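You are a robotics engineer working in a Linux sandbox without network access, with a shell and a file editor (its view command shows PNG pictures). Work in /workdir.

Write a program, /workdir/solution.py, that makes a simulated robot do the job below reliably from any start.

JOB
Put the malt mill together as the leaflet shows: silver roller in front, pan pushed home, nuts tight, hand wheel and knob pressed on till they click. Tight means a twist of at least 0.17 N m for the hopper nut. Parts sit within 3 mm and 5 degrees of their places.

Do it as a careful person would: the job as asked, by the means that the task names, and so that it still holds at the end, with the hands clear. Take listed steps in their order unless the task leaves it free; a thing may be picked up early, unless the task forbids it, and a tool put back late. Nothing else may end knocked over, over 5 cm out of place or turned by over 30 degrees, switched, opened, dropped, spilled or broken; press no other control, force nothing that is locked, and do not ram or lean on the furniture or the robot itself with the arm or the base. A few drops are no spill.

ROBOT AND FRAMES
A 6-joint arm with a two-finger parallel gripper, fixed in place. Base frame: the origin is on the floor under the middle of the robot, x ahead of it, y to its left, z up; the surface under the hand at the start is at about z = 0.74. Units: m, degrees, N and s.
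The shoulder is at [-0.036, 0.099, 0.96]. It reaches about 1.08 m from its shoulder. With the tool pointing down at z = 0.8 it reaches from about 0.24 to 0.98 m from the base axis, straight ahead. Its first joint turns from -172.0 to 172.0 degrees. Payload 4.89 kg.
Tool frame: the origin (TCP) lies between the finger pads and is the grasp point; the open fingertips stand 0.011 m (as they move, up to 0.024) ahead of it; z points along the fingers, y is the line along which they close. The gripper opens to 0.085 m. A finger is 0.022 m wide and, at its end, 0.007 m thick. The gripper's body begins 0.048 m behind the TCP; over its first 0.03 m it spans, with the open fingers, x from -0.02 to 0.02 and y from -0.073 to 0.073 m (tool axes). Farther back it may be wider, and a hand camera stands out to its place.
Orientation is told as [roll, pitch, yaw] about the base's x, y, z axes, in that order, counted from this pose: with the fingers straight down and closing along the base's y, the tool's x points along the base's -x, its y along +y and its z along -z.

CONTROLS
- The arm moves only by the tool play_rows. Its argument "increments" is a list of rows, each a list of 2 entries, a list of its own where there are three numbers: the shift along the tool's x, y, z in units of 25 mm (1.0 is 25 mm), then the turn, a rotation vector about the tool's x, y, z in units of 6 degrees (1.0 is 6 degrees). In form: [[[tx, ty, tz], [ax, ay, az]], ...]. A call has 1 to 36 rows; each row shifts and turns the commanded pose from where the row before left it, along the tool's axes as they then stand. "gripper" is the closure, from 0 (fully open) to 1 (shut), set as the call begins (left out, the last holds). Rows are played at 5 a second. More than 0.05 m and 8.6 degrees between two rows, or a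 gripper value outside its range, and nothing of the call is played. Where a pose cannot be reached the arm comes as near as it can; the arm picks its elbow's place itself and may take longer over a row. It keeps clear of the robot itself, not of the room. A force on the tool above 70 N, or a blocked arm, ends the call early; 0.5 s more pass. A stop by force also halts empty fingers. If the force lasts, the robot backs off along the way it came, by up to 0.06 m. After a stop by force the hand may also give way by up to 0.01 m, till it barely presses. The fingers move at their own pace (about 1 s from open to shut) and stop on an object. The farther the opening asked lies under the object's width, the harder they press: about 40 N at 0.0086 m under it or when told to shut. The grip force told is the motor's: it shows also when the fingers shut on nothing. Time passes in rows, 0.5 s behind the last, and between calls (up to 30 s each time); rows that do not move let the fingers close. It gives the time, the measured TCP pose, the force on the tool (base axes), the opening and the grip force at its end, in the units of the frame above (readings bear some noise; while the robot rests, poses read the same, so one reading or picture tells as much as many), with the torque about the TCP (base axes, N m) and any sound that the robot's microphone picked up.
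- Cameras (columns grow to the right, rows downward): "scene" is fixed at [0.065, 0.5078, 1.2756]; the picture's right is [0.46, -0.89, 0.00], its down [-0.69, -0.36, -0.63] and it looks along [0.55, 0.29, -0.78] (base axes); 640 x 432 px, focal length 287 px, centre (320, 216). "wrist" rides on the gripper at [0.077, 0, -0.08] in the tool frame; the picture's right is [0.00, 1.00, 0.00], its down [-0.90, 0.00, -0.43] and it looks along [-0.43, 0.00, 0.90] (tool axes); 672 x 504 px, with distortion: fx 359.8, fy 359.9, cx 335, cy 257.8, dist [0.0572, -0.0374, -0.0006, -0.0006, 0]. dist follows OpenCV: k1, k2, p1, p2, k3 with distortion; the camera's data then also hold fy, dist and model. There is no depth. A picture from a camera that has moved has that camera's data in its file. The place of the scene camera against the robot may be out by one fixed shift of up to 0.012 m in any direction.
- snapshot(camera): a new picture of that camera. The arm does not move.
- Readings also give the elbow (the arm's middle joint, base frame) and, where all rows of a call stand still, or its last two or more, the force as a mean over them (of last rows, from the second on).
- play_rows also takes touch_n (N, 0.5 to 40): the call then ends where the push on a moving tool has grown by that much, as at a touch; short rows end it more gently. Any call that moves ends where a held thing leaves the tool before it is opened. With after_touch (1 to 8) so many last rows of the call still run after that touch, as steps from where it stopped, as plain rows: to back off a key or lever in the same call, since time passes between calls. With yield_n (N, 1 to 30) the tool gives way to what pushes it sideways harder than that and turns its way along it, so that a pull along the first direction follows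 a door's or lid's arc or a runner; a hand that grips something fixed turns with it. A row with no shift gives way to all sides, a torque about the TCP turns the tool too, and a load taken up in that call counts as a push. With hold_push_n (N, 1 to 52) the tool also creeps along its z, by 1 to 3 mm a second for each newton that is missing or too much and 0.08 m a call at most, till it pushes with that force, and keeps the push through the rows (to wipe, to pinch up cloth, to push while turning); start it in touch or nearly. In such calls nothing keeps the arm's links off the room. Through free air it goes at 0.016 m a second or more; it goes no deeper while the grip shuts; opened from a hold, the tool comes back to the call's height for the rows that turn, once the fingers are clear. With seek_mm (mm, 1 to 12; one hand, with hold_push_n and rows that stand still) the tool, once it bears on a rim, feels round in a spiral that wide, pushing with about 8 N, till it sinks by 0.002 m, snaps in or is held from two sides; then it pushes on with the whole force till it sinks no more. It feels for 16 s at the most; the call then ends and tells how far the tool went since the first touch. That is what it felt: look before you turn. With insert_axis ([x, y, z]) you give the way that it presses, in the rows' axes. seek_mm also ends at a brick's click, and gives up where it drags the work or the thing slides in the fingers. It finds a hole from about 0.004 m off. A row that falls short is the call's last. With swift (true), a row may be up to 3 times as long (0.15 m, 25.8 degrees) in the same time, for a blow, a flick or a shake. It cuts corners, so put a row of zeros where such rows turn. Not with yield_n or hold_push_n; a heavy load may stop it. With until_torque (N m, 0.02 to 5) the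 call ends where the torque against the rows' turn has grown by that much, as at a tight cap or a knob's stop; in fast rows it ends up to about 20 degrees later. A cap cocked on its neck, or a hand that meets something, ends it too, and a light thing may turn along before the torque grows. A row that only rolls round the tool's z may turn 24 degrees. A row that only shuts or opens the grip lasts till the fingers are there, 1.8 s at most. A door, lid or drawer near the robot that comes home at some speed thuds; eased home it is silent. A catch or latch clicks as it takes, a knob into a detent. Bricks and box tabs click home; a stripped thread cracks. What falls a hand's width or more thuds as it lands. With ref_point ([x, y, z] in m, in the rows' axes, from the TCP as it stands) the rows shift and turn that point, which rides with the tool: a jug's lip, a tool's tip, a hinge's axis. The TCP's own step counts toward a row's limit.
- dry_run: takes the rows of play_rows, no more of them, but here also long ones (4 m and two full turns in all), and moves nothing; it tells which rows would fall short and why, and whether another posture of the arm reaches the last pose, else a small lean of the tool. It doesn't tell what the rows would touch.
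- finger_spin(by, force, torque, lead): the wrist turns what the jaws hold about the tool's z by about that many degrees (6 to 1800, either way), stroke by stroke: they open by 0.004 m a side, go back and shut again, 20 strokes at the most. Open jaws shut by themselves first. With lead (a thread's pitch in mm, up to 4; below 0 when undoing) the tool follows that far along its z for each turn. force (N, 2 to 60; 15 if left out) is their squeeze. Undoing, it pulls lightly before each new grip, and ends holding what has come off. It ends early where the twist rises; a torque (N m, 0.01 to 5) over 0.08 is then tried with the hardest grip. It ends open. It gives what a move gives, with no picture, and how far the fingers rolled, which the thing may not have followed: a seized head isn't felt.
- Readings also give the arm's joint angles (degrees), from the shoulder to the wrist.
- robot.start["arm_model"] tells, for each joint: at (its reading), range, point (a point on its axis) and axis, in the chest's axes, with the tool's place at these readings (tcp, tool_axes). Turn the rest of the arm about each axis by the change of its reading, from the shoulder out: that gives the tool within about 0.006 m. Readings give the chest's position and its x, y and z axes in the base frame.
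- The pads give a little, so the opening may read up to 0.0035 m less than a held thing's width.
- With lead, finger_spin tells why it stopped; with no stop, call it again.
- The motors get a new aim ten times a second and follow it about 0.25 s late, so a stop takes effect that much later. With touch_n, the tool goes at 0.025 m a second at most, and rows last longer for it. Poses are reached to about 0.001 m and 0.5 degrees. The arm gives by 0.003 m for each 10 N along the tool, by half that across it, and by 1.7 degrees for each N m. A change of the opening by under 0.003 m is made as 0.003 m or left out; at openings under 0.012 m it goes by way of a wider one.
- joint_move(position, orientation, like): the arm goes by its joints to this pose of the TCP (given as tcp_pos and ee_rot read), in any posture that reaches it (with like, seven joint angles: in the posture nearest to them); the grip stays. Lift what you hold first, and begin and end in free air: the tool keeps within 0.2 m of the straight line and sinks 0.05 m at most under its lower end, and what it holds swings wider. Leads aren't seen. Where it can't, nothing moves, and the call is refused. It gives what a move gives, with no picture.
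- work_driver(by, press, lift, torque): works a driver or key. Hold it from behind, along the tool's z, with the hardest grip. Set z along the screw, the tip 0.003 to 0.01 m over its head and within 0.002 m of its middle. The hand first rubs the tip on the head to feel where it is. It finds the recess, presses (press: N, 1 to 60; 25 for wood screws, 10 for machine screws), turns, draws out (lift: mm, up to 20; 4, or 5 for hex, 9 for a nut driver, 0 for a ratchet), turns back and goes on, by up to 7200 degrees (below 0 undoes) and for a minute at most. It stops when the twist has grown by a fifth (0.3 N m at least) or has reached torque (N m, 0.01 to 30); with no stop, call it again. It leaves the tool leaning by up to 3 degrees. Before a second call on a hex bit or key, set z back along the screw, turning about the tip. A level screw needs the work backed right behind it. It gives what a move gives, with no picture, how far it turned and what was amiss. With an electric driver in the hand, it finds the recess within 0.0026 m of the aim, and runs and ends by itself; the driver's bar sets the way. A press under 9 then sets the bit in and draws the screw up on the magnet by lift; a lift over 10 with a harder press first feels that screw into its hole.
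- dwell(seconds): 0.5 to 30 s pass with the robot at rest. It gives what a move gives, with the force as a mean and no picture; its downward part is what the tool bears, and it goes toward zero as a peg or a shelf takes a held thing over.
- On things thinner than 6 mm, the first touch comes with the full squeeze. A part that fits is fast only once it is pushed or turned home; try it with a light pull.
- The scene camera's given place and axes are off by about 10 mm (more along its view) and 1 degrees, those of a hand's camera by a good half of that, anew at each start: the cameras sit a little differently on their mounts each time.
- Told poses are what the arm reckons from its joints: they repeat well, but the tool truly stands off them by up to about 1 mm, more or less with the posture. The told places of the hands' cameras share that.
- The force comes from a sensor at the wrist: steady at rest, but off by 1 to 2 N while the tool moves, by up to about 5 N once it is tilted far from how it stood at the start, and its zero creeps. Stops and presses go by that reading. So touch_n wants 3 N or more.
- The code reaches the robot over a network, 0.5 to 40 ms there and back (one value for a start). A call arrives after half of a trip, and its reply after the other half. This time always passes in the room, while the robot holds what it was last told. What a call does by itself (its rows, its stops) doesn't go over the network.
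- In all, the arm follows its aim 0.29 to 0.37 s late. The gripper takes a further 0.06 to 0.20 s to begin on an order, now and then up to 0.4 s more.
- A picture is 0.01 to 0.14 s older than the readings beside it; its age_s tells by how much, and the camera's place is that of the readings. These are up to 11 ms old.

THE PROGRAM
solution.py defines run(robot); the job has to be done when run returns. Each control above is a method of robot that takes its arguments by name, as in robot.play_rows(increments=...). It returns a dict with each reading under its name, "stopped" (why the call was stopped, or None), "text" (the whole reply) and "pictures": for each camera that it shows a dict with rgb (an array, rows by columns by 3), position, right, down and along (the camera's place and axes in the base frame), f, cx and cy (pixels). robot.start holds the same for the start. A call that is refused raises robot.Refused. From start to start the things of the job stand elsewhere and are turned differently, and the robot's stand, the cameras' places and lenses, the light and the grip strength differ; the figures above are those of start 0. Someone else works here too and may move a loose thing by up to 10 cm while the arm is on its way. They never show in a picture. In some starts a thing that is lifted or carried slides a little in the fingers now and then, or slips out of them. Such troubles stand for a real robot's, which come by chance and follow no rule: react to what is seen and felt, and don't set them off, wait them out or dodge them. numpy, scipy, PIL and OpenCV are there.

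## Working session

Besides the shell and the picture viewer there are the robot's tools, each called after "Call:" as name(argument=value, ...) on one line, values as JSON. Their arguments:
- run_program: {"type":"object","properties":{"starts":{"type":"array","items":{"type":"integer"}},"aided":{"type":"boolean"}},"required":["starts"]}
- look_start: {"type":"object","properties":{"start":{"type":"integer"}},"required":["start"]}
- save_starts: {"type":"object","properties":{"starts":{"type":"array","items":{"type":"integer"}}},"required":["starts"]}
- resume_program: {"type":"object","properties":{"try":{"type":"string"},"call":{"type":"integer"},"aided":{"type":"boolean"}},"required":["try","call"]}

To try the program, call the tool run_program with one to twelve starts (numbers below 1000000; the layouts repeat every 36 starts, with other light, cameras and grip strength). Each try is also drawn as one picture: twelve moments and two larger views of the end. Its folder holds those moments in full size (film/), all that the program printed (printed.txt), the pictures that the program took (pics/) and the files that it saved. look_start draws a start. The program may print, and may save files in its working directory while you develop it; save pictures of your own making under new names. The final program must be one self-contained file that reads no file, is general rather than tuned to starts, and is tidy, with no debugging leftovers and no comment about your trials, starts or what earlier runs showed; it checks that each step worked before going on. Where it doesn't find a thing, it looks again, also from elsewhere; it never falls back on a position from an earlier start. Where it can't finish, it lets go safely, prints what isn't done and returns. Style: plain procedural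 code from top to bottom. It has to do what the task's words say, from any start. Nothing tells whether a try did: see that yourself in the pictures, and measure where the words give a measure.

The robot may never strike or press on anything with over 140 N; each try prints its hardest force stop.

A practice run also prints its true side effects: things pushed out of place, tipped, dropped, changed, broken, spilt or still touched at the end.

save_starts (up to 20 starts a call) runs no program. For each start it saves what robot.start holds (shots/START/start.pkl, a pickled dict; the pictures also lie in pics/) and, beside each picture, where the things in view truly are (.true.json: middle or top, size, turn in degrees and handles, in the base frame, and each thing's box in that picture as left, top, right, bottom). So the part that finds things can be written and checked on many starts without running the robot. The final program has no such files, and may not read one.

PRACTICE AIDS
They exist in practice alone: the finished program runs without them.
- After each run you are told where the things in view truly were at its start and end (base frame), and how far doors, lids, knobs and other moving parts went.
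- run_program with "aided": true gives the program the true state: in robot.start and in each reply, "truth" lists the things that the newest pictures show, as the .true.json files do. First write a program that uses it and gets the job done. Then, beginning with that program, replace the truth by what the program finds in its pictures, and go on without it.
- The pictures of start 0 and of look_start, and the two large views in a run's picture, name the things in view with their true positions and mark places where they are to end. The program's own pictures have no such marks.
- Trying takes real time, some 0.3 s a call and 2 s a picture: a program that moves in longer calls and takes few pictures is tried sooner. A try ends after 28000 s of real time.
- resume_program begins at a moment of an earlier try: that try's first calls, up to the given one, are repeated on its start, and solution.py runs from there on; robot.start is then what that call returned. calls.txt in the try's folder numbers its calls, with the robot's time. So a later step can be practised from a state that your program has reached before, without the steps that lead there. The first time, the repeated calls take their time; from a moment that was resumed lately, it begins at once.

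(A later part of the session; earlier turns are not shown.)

```bash
cd /workdir && cat dev/src/10_base.py dev/src/20_parts.py dev/src/25_arm.py
```

```text
"""Assemble the malt mill as its leaflet shows.

Every part has a solid model. The wrist camera is calibrated on the mill's frame; parts are
found by colour and located by fitting their model's edges, on the table, in the hand and on
the mill. Grasps are chosen by reach and clearance, and every insertion is felt and looked at.
Lengths are metres and angles degrees, except that the part models are written in millimetres.
"""
from functools import lru_cache
from types import SimpleNamespace

import cv2
import numpy as np
from scipy import ndimage
from scipy.spatial import ConvexHull
from scipy.spatial.transform import Rotation

MM = 0.001
EX, EY, EZ = np.eye(3)
COLOURS = ['table', 'green', 'yellow', 'red', 'pale', 'black', 'edge', 'mixed']


# ---------------------------------------------------------------- poses (4 x 4 matrices)

def shift(x=0.0, y=0.0, z=0.0):
    pose = np.eye(4)
    pose[:3, 3] = x, y, z
    return pose


def turn(axis, degrees):
    x, y, z = np.radians(degrees) * np.asarray(axis, float)
    pose = np.eye(4)
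    pose[:3, :3] = cv2.Rodrigues(np.array([x, y, z]))[0]
    return pose


def twist(step):
    """The pose for a shift (first three numbers) and a rotation vector in radians."""
    return shift(*step[:3]) @ turn(np.degrees(step[3:]), 1.0)


def inverse(pose):
    back = np.eye(4)
    back[:3, :3] = pose[:3, :3].T
    back[:3, 3] = -pose[:3, :3].T @ pose[:3, 3]
    return back


def apply(pose, points):
    return np.asarray(points) @ pose[:3, :3].T + pose[:3, 3]


def rotation_vector(pose):
    return Rotation.from_matrix(pose[:3, :3]).as_rotvec(degrees=True)


def gap(a, b):
    """Distance and angle between two poses."""
    return np.linalg.norm(a[:3, 3] - b[:3, 3]), np.linalg.norm(rotation_vector(inverse(a) @ b))


def heading(vector):
    return np.degrees(np.arctan2(vector[1], vector[0]))


def wrap(degrees):
    return (degrees + 180.0) % 360.0 - 180.0


def unit(vectors):
    return vectors / (np.linalg.norm(vectors, axis=-1, keepdims=True) + 1e-12)


def angle_between(a, b):
    return np.degrees(np.arccos(np.clip(unit(a) @ unit(b), -1, 1)))


# ---------------------------------------------------------------- solid models

def solid(corners, colour):
    """A convex solid with its face planes and its sharp edges."""
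    corners = np.array(corners, float) * MM
    hull = ConvexHull(corners)
    edges = []
    for face, neighbours in enumerate(hull.neighbors):
        for k, other in enumerate(neighbours):
            if other > face and hull.equations[face, :3] @ hull.equations[other, :3] < 0.97:
                edges.append(corners[np.delete(hull.simplices[face], k)])
    planes = np.unique(hull.equations.round(7), axis=0)
    return SimpleNamespace(corners=corners[hull.vertices], planes=planes, edges=edges,
                           colour=colour, profile=None)


def box(xs, ys, zs, colour):
    return solid([(x, y, z) for x in xs for y in ys for z in zs], colour)


def bounding_box(solids):
    corners = np.vstack([body.corners for body in solids]) / MM
    return box(*zip(corners.min(0), corners.max(0)), None)


def slab(half_x, half_y, zs, cut, colour):
    """A centred plate whose four corners are cut off."""
    outline = [(half_x - cut, half_y), (half_x, half_y - cut)]
    return solid([(i * x, j * y, z) for x, y in outline for i in (-1, 1) for j in (-1, 1)
                  for z in zs], colour)


def lathe(profile, colour, place=None):
    """A convex solid of revolution about z; profile lists (radius, height)."""
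    place = np.eye(4) if place is None else place
    angles = np.linspace(0, 2 * np.pi, 24, endpoint=False)
    corners = [(r * np.cos(a), r * np.sin(a), z) for r, z in profile for a in angles]
    body = solid(apply(place, np.array(corners) * MM) / MM, colour)
    body.edges, body.profile, body.place = [], np.array(profile, float) * MM, place
    return body


def ring(radius, place):
    """Points and tangents along a circle about the z axis of a pose."""
    angles = np.linspace(0, 2 * np.pi, int(np.clip(radius / MM * 3, 14, 90)), endpoint=False)
    outward = np.c_[np.cos(angles), np.sin(angles), 0 * angles]
    return apply(place, radius * outward), np.cross(EZ, outward) @ place[:3, :3].T


def along_line(a, b, spacing=2.5 * MM):
    """Points and tangents along an edge, short of its ends."""
    count = int(np.linalg.norm(b - a) / spacing)
    share = (np.arange(count)[:, None] + 0.5) / max(count, 1)
    return a + share * (b - a), np.tile(unit(b - a), (count, 1))


def depth_outside(body, points):
    return (points @ body.planes[:, :3].T + body.planes[:, 3]).max(axis=1)


def outer_edges(solids):
    """Points and tangents along the edges that stand out of a union of solids."""
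    lines = [along_line(a, b) for body in solids for a, b in body.edges]
    lines += [ring(r, body.place @ shift(z=z)) for body in solids if body.profile is not None
              for r, z in body.profile]
    points, tangents = np.hsplit(np.vstack([np.hstack(line) for line in lines]), 2)
    across = unit(np.cross(tangents, (0.31, 0.52, 0.8)))
    buried = np.zeros(len(points))
    for a in np.linspace(0, 2 * np.pi, 24, endpoint=False):
        probes = points + 0.6 * MM * (np.cos(a) * across + np.sin(a) * np.cross(tangents, across))
        buried += np.min([depth_outside(body, probes) for body in solids], axis=0) < 1e-7
    keep = np.flatnonzero(buried < 10.5)
    keep = keep[np.unique((points[keep] / (1.2 * MM)).round(), axis=0, return_index=True)[1]]
    return np.c_[points[keep], tangents[keep]]


def model(solids, holes=()):
    """A part: convex solids, points on its edges and coloured points on its faces."""
    faces, colours, weights = [], [], []
    for body in solids:
        points = surface_points(body)
        for other in solids:
            if other is not body:
                points = points[depth_outside(other, points) > 0.2 * MM]
        faces.append(points)
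        colours += [COLOURS.index(body.colour)] * len(points)
        weights += [max(len(points), 1) ** -0.5] * len(points)
    edges = np.vstack([outer_edges(solids)] + [
        np.hstack(ring(radius * MM, shift(*np.array(centre) * MM))) for centre, radius in holes])
    corners = np.vstack([body.corners for body in solids])
    return SimpleNamespace(solids=solids, edge=edges[:, :3], tangent=edges[:, 3:], bound=bounding_box(solids),
                           face=np.vstack(faces), colour=np.array(colours), weight=np.array(weights),
                           corners=corners[ConvexHull(corners).vertices],
                           middle=(corners.min(0) + corners.max(0)) / 2,
                           size=corners.max(0) - corners.min(0))


def surface_points(body, density=1 / (4 * MM) ** 2):
    hull = ConvexHull(body.corners)
    triangles = body.corners[hull.simplices]
    sides = triangles[:, 1:] - triangles[:, :1]
    area = np.linalg.norm(np.cross(sides[:, 0], sides[:, 1]), axis=1) / 2
    count = int(np.clip(area.sum() * density, 20, 400))
    index = np.arange(count) + 0.5
    chosen = np.searchsorted(np.cumsum(area) / area.sum(), index / count)
    weights = np.c_[index * 0.7548777 % 1, index * 0.5698403 % 1]
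    weights = np.where(weights.sum(1, keepdims=True) > 1, 1 - weights, weights)
    return triangles[chosen, 0] + np.einsum('nk,nkd->nd', weights, sides[chosen])


def hidden(solids, points, eye, margin=-0.25 * MM):
    """Which points have one of the solids, grown by the margin, between them and the eye."""
    blocked = np.zeros(len(points), bool)
    for body in solids:
        at_point = points @ body.planes[:, :3].T + body.planes[:, 3] - margin
        at_eye = body.planes[:, :3] @ eye + body.planes[:, 3] - margin
        rate = at_eye - at_point
        rate[np.abs(rate) < 1e-12] = 1e-12
        crossing = -at_point / rate
        enter = np.where(rate < 0, crossing, 0).max(axis=1)
        leave = np.where(rate > 0, crossing, 1).min(axis=1)
        blocked |= np.maximum(enter, 0) < np.minimum(leave, 1)
    return blocked


def outline_of_round_solids(part, eye):
    """Points and tangents along the lines where the line of sight grazes a round solid."""
    lines = [np.zeros((0, 6))]
    for body in part.solids:
        if body.profile is None:
            continue
        local = apply(inverse(body.place), eye)
        for (r0, z0), (r1, z1) in zip(body.profile[:-1], body.profile[1:]):
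            if abs(r1 - r0) > 1e-6 or np.hypot(*local[:2]) < 1.2 * r0:
                continue
            for side in (-1, 1):
                a = np.arctan2(local[1], local[0]) + side * np.arccos(r0 / np.hypot(*local[:2]))
                ends = [(r0 * np.cos(a), r0 * np.sin(a), z) for z in (z0, z1)]
                lines.append(np.hstack(along_line(*apply(body.place, ends), 1.5 * MM)))
    return np.vstack(lines)


# ---------------------------------------------------------------- the parts
# Each stands on z = 0. The frame's open front faces -y, and its shafts run along x.

SIDES = (-1, 1)
STUD_X, SLOT_Y, SHAFT_Z, CHEEK_TOP = 64.0, 16.5, 85.0, 113.0


def frame_model():
    solids = [box((-83, 83), (-70, 70), (3, 11), 'green'), box((-29, 29), (48, 54), (11, 59.7), 'green')]
    for side in SIDES:
        xs = side * 29, side * 79
        solids.append(box(xs, (-45, 45), (11, 80), 'green'))
        for a, b in (-45, -22), (-11, 11), (22, 45):
            section = (a, 80), (b, 80), (a, 111), (b, 111), (a + 2, CHEEK_TOP), (b - 2, CHEEK_TOP)
            solids.append(solid([(x, y, z) for x in xs for y, z in section], 'green'))
        solids.append(lathe([(3, CHEEK_TOP), (3, 136)], 'pale', shift(side * STUD_X * MM)))
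    return model(solids)


def pan_model():
    solids = [slab(27.3, 50, (0, 2.5), 1.2, 'pale'), box((-5.4, 5.4), (-75.5, -50), (12, 39.5), 'black')]
    for side in SIDES:
        solids.append(box((side * 24.9, side * 27.3), (-48.8, 48.8), (0, 41.7), 'pale'))
        solids.append(box((-26.1, 26.1), (side * 47.6, side * 50), (0, 41.7), 'pale'))
    return model(solids)


def roller_model(colour):
    """Its axis is x, with the collar at +x."""
    axis = shift(z=16 * MM) @ turn(EY, 90)
    return model([lathe([(16, -27), (16, 27)], colour, axis), lathe([(5, -76.3), (5, 81)], 'pale', axis),
                  lathe([(8, 81), (8, 85)], 'pale', axis), lathe([(4, 85), (4, 97.7)], 'pale', axis)])


def keeper_model():
    legs = [box((-11, 11), (side * 11.8, side * 21.2), (0.5, 21.5), 'yellow') for side in SIDES]
    return model([slab(11, 34, (21.5, 29.5), 2, 'yellow')] + legs, [((0, 0, 29.5), 3.6)])


def hopper_model():
    solids = []
    for side in SIDES:
        wall = (50, 74), (50, 46.5), (13, 0)
        slope = (50, 46.5), (47.2, 47.5), (13, 0), (10.2, 1)
        solids += [
            box((side * 27, side * 76), (-24, 24), (0, 4), 'pale'),
            solid([(side * x, k * y, z) for x in (24.2, 27) for k in SIDES for y, z in wall], 'pale'),
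            box((-27, 27), (side * 47.2, side * 50), (46.5, 74), 'pale'),
            solid([(k * 27, side * y, z) for k in SIDES for y, z in slope], 'pale')]
    return model(solids, [((side * STUD_X, 0, 4), 3.6) for side in SIDES])


def guard_model():
    solids = [box((-7.2, 7.2), (-5.6, 5.6), (3.5, 22.7), 'red')]
    solids += [box((-22.5, 22.5), (side * 38, side * 46), (0, 3.5), 'red') for side in SIDES]
    solids += [box((x - 1.8, x + 1.8), (-38, 38), (0, 3.5), 'red') for x in np.linspace(-20.7, 20.7, 5)]
    return model(solids)


def lid_model():
    return model([box((-28, 28), (-51, 51), (6, 9), 'black'), box((-23, 23), (-46, 46), (0, 6), 'black'),
                  lathe([(9, 9), (9, 25), (7, 27)], 'black')])


def nut_model():
    return model([lathe([(8.5, 0), (8.5, 8)], 'black'),
                  lathe([(12.5, 8), (12.5, 22.7), (11.2, 24)], 'black')])


def knob_model():
    return model([lathe([(14, 0), (14, 24.7), (12.7, 26)], 'yellow')])


def wheel_model():
    """Its handle is at +x."""
    return model([lathe([(40, 0), (40, 9)], 'red'), lathe([(11, 9), (11, 26.8), (9.8, 28)], 'red'),
                  lathe([(6, 9), (6, 38.5), (4.5, 40)], 'black', shift(32 * MM))])


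def rest_model():
    return model([box((-35, 35), (-70, 70), (0, 7), 'pale')])


def leaflet_model():
    """A card that leans back from its lower edge."""
    card = [(x, y + d, z) for x in (-210, 210) for y, z in ((0, 0), (150, 259)) for d in (0, 2)]
    return model([solid(card, 'mixed')])


def hand_solids(opening):
    """Fingers, linkage and body of the gripper in the tool frame, at an opening in mm."""
    inner, tip = opening / 2, fingertip(opening)
    solids = [box((-20, 20), (-38, 38), (-78, -62), 'black'), lathe([(40, -145), (40, -78)], 'black')]
    pad = (inner, tip), (inner + 7, tip), (inner + 13, tip - 28), (inner, tip - 38), (inner + 13, tip - 38)
    joint = (inner + 2, tip - 38), (inner + 13, tip - 30), (inner + 31, tip - 48), (inner + 2, tip - 51), \
        (inner + 31, tip - 57)
    inner_link = (inner + 1, tip - 41), (inner + 14, tip - 41), (7, -78), (20, -78)
    outer_link = (inner + 31, tip - 50), (inner + 19, tip - 50), (70, -70), (68, -92), (30, -92)
    for side in SIDES:
        for section, half in (pad, 11), (joint, 13.5), (inner_link, 19.5), (outer_link, 12):
            solids.append(solid([(k * half, side * y, z) for k in SIDES for y, z in section], 'black'))
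    return solids


def fingertip(opening):
    """How far the fingertips stand ahead of the TCP, in mm, at an opening in mm."""
    return np.sqrt(57.5 ** 2 - (opening / 2 - 5.7) ** 2) - 33.2


@lru_cache(maxsize=None)
def hand_model(opening):
    """The gripper's solids, and spheres (x, y, z, radius) round it, its camera and the wrist."""
    solids = hand_solids(opening)
    skin = [body.corners for body in solids[2:]]
    skin += [along_line(a, b, 6 * MM)[0] for body in solids[2:] for a, b in body.edges]
    skin = np.vstack(skin + [solids[0].corners])
    skin = skin[np.unique((skin / (3 * MM)).round(), axis=0, return_index=True)[1]]
    spheres = [(0, 0, z, 44) for z in (-112, -135, -160, -185)] + [(0, 0, -215, 58), (0, 0, -250, 62)]
    spheres += [(82, y, -91, 34) for y in (-8, 8)] + [(50, 0, -115, 22)]
    return SimpleNamespace(solids=solids, bound=bounding_box(solids),
                           spheres=np.vstack([np.c_[skin, np.zeros(len(skin))], np.array(spheres) * MM]))


# ---------------------------------------------------------------- the arm

SHOULDER = np.array([0.06, 0.0, 0.96])
UPPER_ARM, FOREARM, SIDE_STEP, WRIST_STEP, WRIST_TO_TCP = 0.425, 0.392, 0.134, 0.1, 0.242
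JOINT_LIMITS = np.array([(-165, 165), (-90, 105), (14, 152), (-60, 265), (20, 160), (-170, 170)])
FINGERS_DOWN = turn(EY, 180)
FULL_OPENING = 85.0
TABLE_HEIGHT = 0.74
STILL = [[0.0, 0.0, 0.0], [0.0, 0.0, 0.0]]

# What the program knows: the robot's last reading, the camera's calibration and the things.
now = SimpleNamespace()


class Failed(Exception):
    """A step did not work."""


def joints_for(tool):
    """Joint angles for a tool pose with the elbow up, or None out of reach."""
    z = tool[:3, 2]
    wrist = tool[:3, 3] - WRIST_TO_TCP * z - SHOULDER
    radius = np.hypot(*wrist[:2])
    if radius < 0.3:
        return None
    base = np.arctan2(wrist[1], wrist[0]) - np.arcsin(SIDE_STEP / radius)
    out, side = np.array([np.cos(base), np.sin(base), 0]), np.array([-np.sin(base), np.cos(base), 0])
    link = unit(np.cross(z, side))
    reach, height = (wrist - WRIST_STEP * link) @ out, (wrist - WRIST_STEP * link)[2]
    cosine = (reach ** 2 + height ** 2 - UPPER_ARM ** 2 - FOREARM ** 2) / (2 * UPPER_ARM * FOREARM)
    if abs(cosine) > 1 or reach < 0.2:
        return None
    elbow = np.arccos(cosine)
    lift = np.arctan2(reach, height) - np.arctan2(FOREARM * np.sin(elbow), UPPER_ARM + FOREARM * cosine)
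    joints = np.degrees([base, lift, elbow, lift + elbow + np.arctan2(link[2], link @ out),
                         np.arccos(np.clip(z @ side, -1, 1)),
                         np.arctan2(-tool[:3, 0] @ np.cross(z, link), -tool[:3, 0] @ link)])
    return joints if np.all((joints > JOINT_LIMITS[:, 0]) & (joints < JOINT_LIMITS[:, 1])) else None


def arm_chain(joints):
    """Poses of the elbow, the first wrist joint and the tool."""
    base, lift, elbow, pitch, sway, roll = joints
    at_elbow = shift(*SHOULDER) @ turn(EZ, base) @ turn(EY, lift) @ shift(z=UPPER_ARM)
    at_wrist = at_elbow @ turn(EY, elbow) @ shift(z=FOREARM) @ turn(EY, -pitch)
    tool = at_wrist @ shift(WRIST_STEP, SIDE_STEP) @ turn(EX, 90 - sway) @ FINGERS_DOWN
    return at_elbow, at_wrist, tool @ turn(EZ, roll) @ shift(z=WRIST_TO_TCP)


def outward(point):
    """Heading and distance of a point from the arm's first axis."""
    offset = np.asarray(point[:2]) - SHOULDER[:2]
    return heading(offset), np.linalg.norm(offset)


def polar(direction, radius, z):
    return shift(*SHOULDER[:2]) @ turn(EZ, direction) @ shift(radius, 0, z)


def distance_to(things, spheres):
    """The least distance between spheres (x, y, z, radius) and the things, up to 4 cm."""
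    least = 0.04
    for thing in things:
        if thing.pose is None:
            continue
        local = apply(inverse(thing.pose), spheres[:, :3])
        near = (np.abs(local - thing.model.middle) - thing.model.size / 2).max(axis=1) - spheres[:, 3] < least
        if near.any():
            for body in thing.model.solids:
                least = min(least, (depth_outside(body, local[near]) - spheres[near, 3]).min())
    return least


def part_spheres(part, pose):
    points = apply(pose, np.vstack([part.corners, part.edge[::4], part.face[::2]]))
    return np.c_[points, np.zeros(len(points))]


def inside_by(outline, points):
    return -(np.atleast_2d(points)[:, :2] @ outline[:, :2].T + outline[:, 2]).max(axis=1)


def clearance(tool, opening, but=(), load=None):
    """How far the hand, the arm and a load (model, pose in the hand) stay from everything."""
    joints = joints_for(tool)
    if joints is None:
        return -1.0
    hand = hand_model(round(opening)).spheres
    at_elbow, at_wrist, _ = arm_chain(joints)
    arm = [at_wrist[:3, 3], apply(at_wrist, [0, SIDE_STEP, 0]), (at_elbow[:3, 3] + at_wrist[:3, 3]) / 2]
    spheres = np.vstack([np.c_[apply(tool, hand[:, :3]), hand[:, 3]], np.c_[arm, [0.065] * 3]])
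    if now.room is not None and (inside_by(now.room, spheres) - spheres[:, 3]).min() < -0.03:
        return -1.0
    if load is not None:
        spheres = np.vstack([spheres, part_spheres(load[0], tool @ load[1])])
    things = [thing for thing in now.things if thing is not now.held and not any(thing is b for b in but)]
    return min((spheres[:, 2] - spheres[:, 3]).min() - now.table, distance_to(things, spheres))


def read(reply):
    now.reply, now.heard = reply, now.heard + str(reply.get('heard', ''))
    now.tool = shift(*reply['tcp_pos'])
    now.tool[:3, :3] = Rotation.from_euler('xyz', reply['ee_rot'], degrees=True).as_matrix()
    now.tool = now.tool @ FINGERS_DOWN
    now.opening = reply['grip_width'] / MM
    now.force, now.torque = np.array(reply['force']), np.array(reply['torque'])
    return reply


def line(start, end, step=0.04, angle=7.5):
    """Poses after `start` along a straight line to `end`."""
    spin = rotation_vector(inverse(start) @ end)
    way = end[:3, 3] - start[:3, 3]
    count = max(1, int(np.ceil(max(np.linalg.norm(way) / step, np.linalg.norm(spin) / angle))))
    return [shift(*way * k / count) @ start @ turn(spin, k / count) for k in range(1, count + 1)]


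def swing(start, end):
    """Close-set poses after `start` as the joints turn evenly to `end`."""
    first, last = joints_for(start), joints_for(end)
    count = 2 + int(np.abs((last - first) * (2.5, 2, 1.5, 1, 1, 0.7)).max())
    return [arm_chain(first + share * (last - first))[2] for share in np.linspace(0, 1, count)[1:-1]] + [end]


def thinned(start, poses):
    """As few of the close-set poses as rows allow."""
    kept = [start]
    for pose, following in zip(poses, poses[1:]):
        distance, angle = gap(kept[-1], following)
        if distance > 0.04 or angle > 7.5:
            kept += line(kept[-1], pose, 0.045, 8.0)
    return kept[1:] + line(kept[-1], poses[-1], 0.045, 8.0)


def play(poses, rest=0, **options):
    """Aim the tool through the poses and rest for some rows; tells whether nothing stopped it."""
    steps = [inverse(a) @ b for a, b in zip([now.aim] + poses, poses)]
    rows = [[(step[:3, 3] / 0.025).tolist(), (rotation_vector(step) / 6).tolist()] for step in steps]
    rows += [STILL] * rest
    for first in range(0, len(rows), 36):
        if read(now.robot.play_rows(increments=rows[first:first + 36], **options))['stopped']:
            now.aim = now.tool
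            return False
    now.aim = poses[-1] if poses else now.aim
    return True


def move(goal, step=0.04, **options):
    return play(line(now.aim, goal, step), **options)


def settle(goal):
    """Go to a pose in free air and take out what the arm misses it by, in its smallest steps."""
    move(goal, 0.01, rest=1)
    for _ in range(3):
        way = np.round((goal[:3, 3] - now.tool[:3, 3]) / MM * 0.85) * MM
        spin = np.round(rotation_vector(goal @ inverse(now.tool)) / 0.5 * 0.8) * 0.5
        if not way.any() and not spin.any():
            break
        aim = turn(spin, 1.0) @ now.aim
        aim[:3, 3] = now.aim[:3, 3] + way
        move(aim, rest=1)
    now.aim = shift(*goal[:3, 3] - now.aim[:3, 3]) @ now.aim


def nudge(way, step=0.04, **options):
    """Shift the tool by a vector of the base frame."""
    return move(shift(*way) @ now.aim, step, **options)


def feel(way, step, force):
    """Shift the tool until it presses on something twice at one spot; tells whether it got through."""
    start, along, got = now.aim, unit(way), -np.inf
    for _ in range(6):
        if move(shift(*way) @ start, step, touch_n=force):
            return True
        before, got = got, along @ (now.tool[:3, 3] - start[:3, 3])
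        if 'on the row' not in now.reply['stopped']:
            break
        now.aim = shift(*along * got) @ start
        if got < before + 0.8 * MM:
            break
    return False


def closure(opening):
    return float(np.clip(1 - opening / FULL_OPENING, 0, 1))


def set_fingers(opening):
    play([], rest=1, gripper=closure(opening))


def drawn_in(tool, way):
    """The pose shifted towards the robot."""
    return shift(*-way * turn(EZ, outward(tool[:3, 3])[0])[:3, 0]) @ tool


def raised(tool, height):
    """The pose at least that high, drawn in as far as the arm's reach demands."""
    for way in np.arange(0, 0.3, 0.015):
        pose = shift(z=max(height - tool[2, 3], 0)) @ drawn_in(tool, way)
        if joints_for(pose) is not None:
            return pose
    return None


def is_clear(poses, opening, margin):
    """Whether the hand and its load keep a margin along close-set poses."""
    load = None if now.held is None else (now.held.model, now.in_hand)
    index = 0
    while index < len(poses):
        room = clearance(poses[index], opening, load=load)
        if room < margin:
            return False
        index += 1 + int((room - margin) / 0.007)
    return True


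def route(goal, opening, margin):
    """The legs of the lowest clear way to the goal: up, across by the joints and down."""
    load = None if now.held is None else (now.held.model, now.in_hand)
    if joints_for(goal) is None:
        return None
    near_ends = [min(clearance(pose, opening, load=load), 0.004) - 0.0015 for pose in (now.aim, goal)]
    lowest = min(now.aim[2, 3], goal[2, 3])
    if np.linalg.norm(now.aim[:2, 3] - goal[:2, 3]) > 0.06:
        lowest = max(lowest, now.table + 0.13)
    for height in np.r_[lowest, np.arange(lowest + 0.02, now.table + 0.5, 0.02)]:
        up, over = raised(now.aim, height), raised(goal, height)
        if up is None or over is None or not all(is_clear([pose], opening, margin) for pose in (up, over)):
            continue
        rise, sink = line(now.aim, up, 0.004), line(over, goal, 0.004)
        if not is_clear(rise, opening, near_ends[0]) or not is_clear(sink, opening, near_ends[1]):
            continue
        for radius in np.inf, 0.65, 0.52:
            first, last = (drawn_in(pose, max(outward(pose[:3, 3])[1] - radius, 0)) for pose in (up, over))
            if joints_for(first) is not None and joints_for(last) is not None:
                across = [line(up, first, 0.007), swing(first, last), line(last, over, 0.007)]
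                if all(is_clear(leg, opening, margin) for leg in across):
                    return [rise] + across + [sink]
    return None


def travel(goal, opening=None):
    """Go to a pose clear of everything known, with the fingers set to an opening on the way."""
    widest = now.opening if opening is None else max(opening, now.opening)
    legs = route(goal, widest, 0.016) or route(goal, widest, 0.006)
    if legs is None:
        raise Failed('no clear way for the arm')
    poses = [now.aim]
    for leg in legs:
        if len(leg) > 1 or not np.allclose(poses[-1], leg[0], atol=1e-5):
            poses += thinned(poses[-1], leg) + [leg[-1]] * 2
    options = {} if opening is None else {'gripper': closure(opening)}
    if not play(poses[1:] or [goal], **options):
        raise Failed('the arm was stopped on its way: %s' % now.reply['stopped'])


def camera_aim(target, distance, direction, dip):
    """The tool pose whose camera looks at a point along a heading, dipping under the level."""
    tool = turn(EZ, direction) @ turn(EY, dip - 64.5) @ FINGERS_DOWN
    return shift(*(target - apply(tool, [0.077 - 0.43 * distance, 0, -0.08 + 0.903 * distance]))) @ tool
```

```bash
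cd /workdir && cat dev/src/30_fit.py dev/src/35_view.py dev/src/40_things.py
```

```text
# ---------------------------------------------------------------- pictures and edge fitting

# How far a thing may be from where it is believed: shifts along and turns about x, y and z.
UNCALIBRATED = 0.01, 0.01, 0.01, 0.5, 0.5, 8.0
ROUGHLY = 0.008, 0.008, 0.002, 0.1, 0.1, 8.0
ON_TABLE = 0.01, 0.01, 0.0002, 0.05, 0.05, 5.0
ON_SEAT = 0.001, 0.001, 0.001, 0.5, 0.5, 0.5
SLIDING = 0.004, 0.001, 0.004, 0.05, 0.05, 0.05
TILTING = 0.004, 0.001, 0.004, 1.0, 4.0, 1.0


def project(view, points):
    """Pixels of base-frame points."""
    local = apply(inverse(view.pose), points)
    depth = np.maximum(local[:, 2], 1e-4)
    x, y = local[:, 0] / depth, local[:, 1] / depth
    k1, k2, p1, p2, k3 = view.dist
    r2 = np.minimum(x * x + y * y, 2.0)
    scale = 1 + r2 * (k1 + r2 * (k2 + r2 * k3))
    u = x * scale + 2 * p1 * x * y + p2 * (r2 + 2 * x * x)
    v = y * scale + p1 * (r2 + 2 * y * y) + 2 * p2 * x * y
    pixels = np.c_[u, v] * view.focal + view.centre
    pixels[(local[:, 2] < 0.01) | (r2 >= 2.0)] = -1000
    return pixels


def in_picture(view, pixels, border=4):
    rows, columns = view.free.shape
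    u, v = np.round(pixels).astype(int).T
    inside = (u >= border) & (u < columns - border) & (v >= border) & (v < rows - border)
    inside[inside] = view.free[v[inside], u[inside]]
    return inside


def sample(image, pixels):
    pixels = pixels.astype(np.float32)
    return cv2.remap(image, pixels[..., 0], pixels[..., 1], cv2.INTER_LINEAR,
                     borderMode=cv2.BORDER_REPLICATE)


def seen(view, part, pose, points, others=()):
    """Which of a part's points show in the picture; others lists (model, pose) in the way."""
    placed = apply(pose, points)
    shown = in_picture(view, project(view, placed))
    eye = view.pose[:3, 3]
    shown[shown] = ~hidden(part.solids, points[shown], apply(inverse(pose), eye))
    for other, other_pose in view.hand + list(others):
        if other is not part:
            back = inverse(other_pose)
            local, local_eye = apply(back, placed), apply(back, eye)
            near = shown & hidden([other.bound], local, local_eye, MM)
            if near.any():
                shown[near] = ~hidden(other.solids, local[near], local_eye, 0.7 * MM)
    return shown


def visible_edges(view, part, pose, others=()):
    grazing = outline_of_round_solids(part, apply(inverse(pose), view.pose[:3, 3]))
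    points = np.vstack([part.edge, grazing[:, :3]])
    tangents = np.vstack([part.tangent, grazing[:, 3:]])
    shown = seen(view, part, pose, points, others)
    return points[shown], tangents[shown]


def measure_edges(view, pose, points, tangents, reach):
    """Search across each edge point for the picture's edge: pixels, normals, offsets, strength."""
    pixels = project(view, apply(pose, points))
    along = unit(project(view, apply(pose, points + 0.5 * MM * tangents)) - pixels)
    normals = np.c_[-along[:, 1], along[:, 0]]
    steps = np.arange(-np.ceil(reach) - 1.5, np.ceil(reach) + 1.51, 0.5)
    across = pixels[:, None] + steps[None, :, None] * normals[:, None]
    profile = sum(sample(view.smooth, across + k * along[:, None]) for k in (-1.5, 0, 1.5)) / 3
    slope = np.linalg.norm(profile[:, 2:] - profile[:, :-2], axis=2)
    left, centre, right = slope[:, :-2], slope[:, 1:-1], slope[:, 2:]
    peak = (centre >= left) & (centre > right)
    nearness = np.exp(-0.5 * (steps[2:-2] / (0.6 * reach)) ** 2)
    best = np.argmax(peak * np.sqrt(centre) * nearness, axis=1)
    index = np.arange(len(best)), best
    a, b, c = left[index], centre[index], right[index]
    offsets = steps[2:-2][best] + 0.25 * np.clip((a - c) / (a - 2 * b + c - 1e-6), -1, 1)
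    return pixels, normals, offsets, b * peak[index]


def on_edge(view, offsets, strength):
    return (np.abs(offsets) < 1.0) & (strength > 3.0 * view.noise)


def edge_weights(view, offsets, strength, reach):
    clear = np.clip((strength - 2.0 * view.noise) / (4.0 * view.noise + 6.0), 0, 1)
    return clear / (1 + (offsets / (0.25 * reach)) ** 2)


def edge_jacobian(view, placed, normals, pivot):
    """How far edge points move along their normals per shift and turn about a pivot pose."""
    pixels = project(view, placed)
    by_shift = np.stack([((project(view, placed + 1e-5 * axis) - pixels) * normals).sum(1) / 1e-5
                         for axis in pivot[:3, :3].T], axis=1)
    return np.c_[by_shift, np.cross(apply(inverse(pivot), placed), by_shift)]


def fit(views, part, pose, spread, reaches=(8, 6, 4, 3, 2, 2), others=(), axes=None):
    """Refine a part's pose on the edges in the pictures.

    spread holds how far the part may be from the given pose: three shifts in metres and three
    turns in degrees, along the axes of the pose `axes` (the base's if left out).
    Returns the pose and the share of its visible edges that lie on edges of the pictures.
    """
    spread = np.r_[spread[:3], np.radians(spread[3:])] + 1e-9
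    pivot = np.eye(4) if axes is None else axes.copy()
    moved, share = np.zeros(6), 0.0
    for reach in reaches:
        edges = [visible_edges(view, part, pose, others) for view in views]
        if sum(len(points) for points, _ in edges) < 15:
            return pose, 0.0
        for _ in range(2):
            pivot[:3, 3] = apply(pose, part.middle)
            matrix, vector, matched = np.eye(6), -moved / spread, []
            for view, (points, tangents) in zip(views, edges):
                if not len(points):
                    continue
                _, normals, offsets, strength = measure_edges(view, pose, points, tangents, reach)
                weights = edge_weights(view, offsets, strength, reach)
                jacobian = edge_jacobian(view, apply(pose, points), normals, pivot) * spread
                matrix += jacobian.T @ (jacobian * weights[:, None])
                vector += jacobian.T @ (weights * offsets)
                matched.append(on_edge(view, offsets, strength))
            step = np.linalg.solve(matrix, vector) * spread
            moved += step
            pose = pivot @ twist(step) @ inverse(pivot) @ pose
            share = np.concatenate(matched).mean()
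    return pose, share


def outline(view, body, pose):
    """The convex outline of a solid in a picture, in sixteenths of a pixel, or None."""
    pixels = project(view, apply(pose, body.corners))
    pixels = pixels[pixels[:, 0] > -999]
    return cv2.convexHull((16 * pixels).astype(np.int32)) if len(pixels) > 2 else None


def silhouette(view, placed, grow=0):
    """A mask of the pixels that the (model, pose) pairs cover."""
    mask = np.zeros(view.smooth.shape[:2], np.uint8)
    for part, pose in placed:
        for body in part.solids:
            hull = outline(view, body, pose)
            if hull is not None:
                cv2.fillConvexPoly(mask, hull, 1, shift=4)
    return cv2.dilate(mask, np.ones((2 * grow + 1, 2 * grow + 1), np.uint8)) > 0


def make_view(picture):
    told = shift(*picture['position'])
    told[:3, :3] = Rotation.from_matrix(np.c_[picture['right'], picture['down'], picture['along']]).as_matrix()
    smooth = cv2.GaussianBlur(picture['rgb'].astype(np.float32), (0, 0), 0.6)
    grain = np.linalg.norm(np.diff(cv2.blur(smooth, (1, 3)), axis=1), axis=2)
    focal = np.array([picture['f'], picture.get('fy', picture['f'])], float)
    return SimpleNamespace(told=told, pose=told, told_focal=focal, focal=focal, smooth=smooth,
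                           centre=np.array([picture['cx'], picture['cy']], float),
                           dist=np.array(picture.get('dist', np.zeros(5)), float), hand=[],
                           free=np.ones(smooth.shape[:2], bool), noise=max(np.percentile(grain, 35), 0.5))


def mount(view):
    """Give a wrist view the camera's calibration."""
    view.pose, view.focal = view.told @ now.mount, view.told_focal * now.zoom


def look():
    """A picture from the wrist camera."""
    view = make_view(now.robot.snapshot(camera='wrist')['pictures']['wrist'])
    view.hand = [(hand_model(round(now.opening)), now.tool)]
    if now.held is not None:
        view.hand.append((now.held.model, now.tool @ now.in_hand))
    mount(view)
    return view


def in_the_way(thing=None):
    """Model and pose of everything else that stands about."""
    return [(other.model, other.pose) for other in now.things
            if other is not thing and other is not now.held and other.pose is not None]


def mill():
    """Model and pose of the frame and of all that is mounted on it."""
    return [(thing.model, thing.pose) for thing in now.things if thing.on_mill is not None and thing.pose is not None]


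def calibrate(views, reaches):
    """Fit the camera's mount and focal length together with the frame's place on the table."""
    frame = now.frame
    spread = np.r_[[0.008] * 3, [0.012] * 3, 0.003, 0.03, 0.03, 0.003, 0.1]
    for reach in reaches:
        known = np.r_[now.mount[:3, 3], np.radians(rotation_vector(now.mount)), now.zoom - 1,
                      0, 0, frame.pose[2, 3] - TABLE_HEIGHT, 0]
        matrix, vector = np.eye(11), -known / spread
        for view in views:
            mount(view)
            points, tangents = visible_edges(view, frame.model, frame.pose, in_the_way(frame))
            if len(points) > 15:
                pixels, normals, offsets, strength = measure_edges(view, frame.pose, points, tangents, reach)
                weights = 0.1 * edge_weights(view, offsets, strength, reach)
                placed = apply(frame.pose, points)
                jacobian = spread * np.c_[-edge_jacobian(view, placed, normals, view.pose),
                                          ((pixels - view.centre) * normals).sum(1),
                                          edge_jacobian(view, placed, normals, frame.pose)[:, [0, 1, 2, 5]]]
                matrix += jacobian.T @ (jacobian * weights[:, None])
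                vector += jacobian.T @ (weights * offsets)
        step = np.linalg.solve(matrix, vector) * spread
        now.mount, now.zoom = now.mount @ twist(step[:6]), now.zoom + step[6]
        frame.pose = frame.pose @ twist(np.r_[step[7:10], 0, 0, step[10]])
    now.table = frame.pose[2, 3]
    for view in views:
        mount(view)


# ---------------------------------------------------------------- the things and their grasps

ALL_LEANS = range(-180, 180, 15)
ALONG_X, ALONG_Y, ALONG_Z = turn(EZ, 90), np.eye(4), turn(EX, 90)
HALF_TURNS = [np.eye(4), turn(EZ, 180)]
ANY_TURN = [turn(EZ, angle) for angle in range(0, 360, 15)]
ANY_ROLL = [shift(z=16 * MM) @ turn(EX, angle) @ shift(z=-16 * MM) for angle in range(0, 360, 5)]


def at(x=0.0, y=0.0, z=0.0):
    """A shift in millimetres."""
    return shift(x * MM, y * MM, z * MM)


def pinches(point, across, width, depths, leans=ALL_LEANS, cost=0.0):
    """Grasps at a point of a part that close along the y axis of the turn `across`.

    The fingers lean about the closing axis, and their tips pass the point by one of the depths.
    """
    return [SimpleNamespace(width=width, cost=cost + 0.3 * rank,
                            pose=at(*point) @ across @ turn(EY, lean) @ FINGERS_DOWN @ flip
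                            @ at(z=depth - fingertip(width)))
            for lean in leans for flip in HALF_TURNS for rank, depth in enumerate(depths)]


def rim_pinches(points, thickness, depth=5):
    """Grasps that take a plate by its two faces."""
    return [grasp for point in points for grasp in pinches(point, ALONG_Z, thickness, (depth,), cost=1.0)]


def resting_poses(part, alike):
    """The ways in which a part can lie on the table, upright first."""
    hull, centre = solid(part.corners / MM, None), part.face.mean(axis=0)
    rests = [np.eye(4)]
    for *down, offset in hull.planes:
        height = -(down @ centre + offset)
        tipped = turn(unit(np.cross(down, -EZ) + 1e-9 * EX), angle_between(np.array(down), -EZ))
        rest = shift(z=height) @ tipped @ shift(*-centre)
        stable = depth_outside(hull, apply(inverse(rest), ring(0.2 * height, np.eye(4))[0])).max() < 0.025 * height
        if stable and all(angle_between((old @ same)[2, :3], rest[2, :3]) > 25 for old in rests for same in alike):
            rests.append(rest)
    return rests


def upright(poses):
    return [pose for pose in poses if pose[2, 2] > 0.999]


def new_thing(name, part, alike=(np.eye(4),), seat=None, fitting=(), shifting=()):
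    """alike: turns that leave it the same; fitting and shifting: grasps to mount and to move it."""
    seats = [] if seat is None else [seat @ same for same in alike]
    return SimpleNamespace(name=name, model=part, alike=alike, seats=seats, rests=resting_poses(part, alike),
                           fitting=list(fitting), shifting=list(shifting), pose=None, on_mill=None)


def mill_parts():
    """The parts in the leaflet's order, each with its seat in the frame."""
    parts = [new_thing('pan', pan_model(), seat=at(0, -2, 12),
                       fitting=pinches((0, -65, 28), ALONG_X, 10.8, (12,), (-15, -32)),
                       shifting=pinches((0, -65, 28), ALONG_X, 10.8, (10,)) + pinches((0, 0, 26), ALONG_X, 54.6, (12, 4))
                       + pinches((0, 48.8, 33), ALONG_Y, 2.4, (6,), cost=1.0))]
    for name, colour, y, end in ('black roller', 'black', SLOT_Y, 180), ('silver roller', 'pale', -SLOT_Y, 0):
        parts.append(new_thing(name, roller_model(colour), ANY_ROLL, at(0, y, SHAFT_Z - 16) @ turn(EZ, end),
                               pinches((0, 0, 16), ALONG_Y, 32, (8,), (-15, 0, 15)),
                               pinches((0, 0, 16), ALONG_Y, 32, (7, 3), range(-45, 46, 15))))
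        parts[-1].rests = [at(), at(z=6)]
    for side in SIDES:
        parts.append(new_thing('keeper', keeper_model(), HALF_TURNS, at(side * STUD_X, 0, CHEEK_TOP - 21.5),
                               pinches((0, 0, 26), ALONG_X, 22, (3,), (0,)),
                               pinches((0, 0, 25), ALONG_X, 22, (9, 3))
                               + pinches((0, 0, 25.5), ALONG_Y, 68, (7, 3), cost=0.5)
                               + rim_pinches([(0, 17, 15)], 29) + rim_pinches([(0, 31, 25.5)], 8)))
    parts.append(new_thing('hopper', hopper_model(), HALF_TURNS, at(z=CHEEK_TOP + 8),
                           pinches((0, 0, 62), ALONG_X, 54, (14,), (0,)),
                           pinches((0, 0, 60), ALONG_X, 54, (12, 4)) + pinches((0, 25, 60), ALONG_X, 54, (10,), cost=0.2)
                           + pinches((0, 48.6, 64), ALONG_Y, 2.8, (5,), cost=0.5)
                           + pinches((60, 0, 2), ALONG_Y, 48, (6,), cost=1.0)))
    for side in SIDES:
        parts.append(new_thing('nut', nut_model(), ANY_TURN, at(side * STUD_X, 0, CHEEK_TOP + 12),
                               pinches((0, 0, 16), ALONG_Y, 25, (7,), (0,))[:1],
                               pinches((0, 0, 16), ALONG_Y, 25, (7, 3))))
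        parts[-1].seats = [parts[-1].seats[0] @ turn(EZ, 90 + 90 * side)]
    parts.append(new_thing('guard', guard_model(), HALF_TURNS, at(z=169),
                           pinches((0, 0, 15), ALONG_Y, 11.2, (8,), (0,)),
                           pinches((0, 0, 17), ALONG_Y, 11.2, (8, 3)) + pinches((0, 0, 17), ALONG_X, 14.4, (8, 3))
                           + pinches((0, 36, 2), ALONG_X, 45, (5,), cost=1.0)
                           + rim_pinches([(0, 42, 1.7), (16, 36, 1.7), (-16, 36, 1.7)], 3.5)))
    all_round = [turn(EZ, angle) for angle in range(0, 180, 30)]
    parts.append(new_thing('lid', lid_model(), HALF_TURNS, at(z=189),
                           [grasp for across in all_round for grasp in pinches((0, 0, 19), across, 18, (7,), (0,))],
                           [grasp for across in all_round for grasp in pinches((0, 0, 22), across, 18, (7, 3))]
                           + pinches((0, 36, 7.5), ALONG_X, 56, (5,), cost=1.0)
                           + rim_pinches([(0, 41, 4.5), (18, 25, 4.5), (-18, 25, 4.5)], 9)))
    parts.append(new_thing('knob', knob_model(), ANY_TURN, at(-85, SLOT_Y, SHAFT_Z) @ turn(EY, -90),
                           pinches((0, 0, 18), ALONG_Y, 28, (8,), (45,)), pinches((0, 0, 15), ALONG_Y, 28, (8, 3))))
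    parts.append(new_thing('hand wheel', wheel_model(), seat=at(85, -SLOT_Y, SHAFT_Z) @ turn(EY, 90),
                           fitting=pinches((0, 0, 24), ALONG_Y, 22, (7,), (-45,)),
                           shifting=[grasp for across in all_round for grasp in pinches((0, 0, 23), across, 22, (10, 5))]
                           + rim_pinches([(-30, 0, 4.5), (-8, 29, 4.5), (-8, -29, 4.5)], 9)))
    return parts


def mill_frame():
    cheeks = [grasp for side in SIDES for grasp in pinches((side * 54, 0, 100), ALONG_X, 50, (18,), (0,))]
    frame = new_thing('frame', frame_model(), shifting=cheeks)
    frame.on_mill, frame.rests = np.eye(4), frame.rests[:1]
    return frame


def place_frame(pose):
    """Note where the frame is, with all that is mounted on it."""
    for thing in now.things:
        if thing.on_mill is not None:
            thing.pose = pose @ thing.on_mill
```

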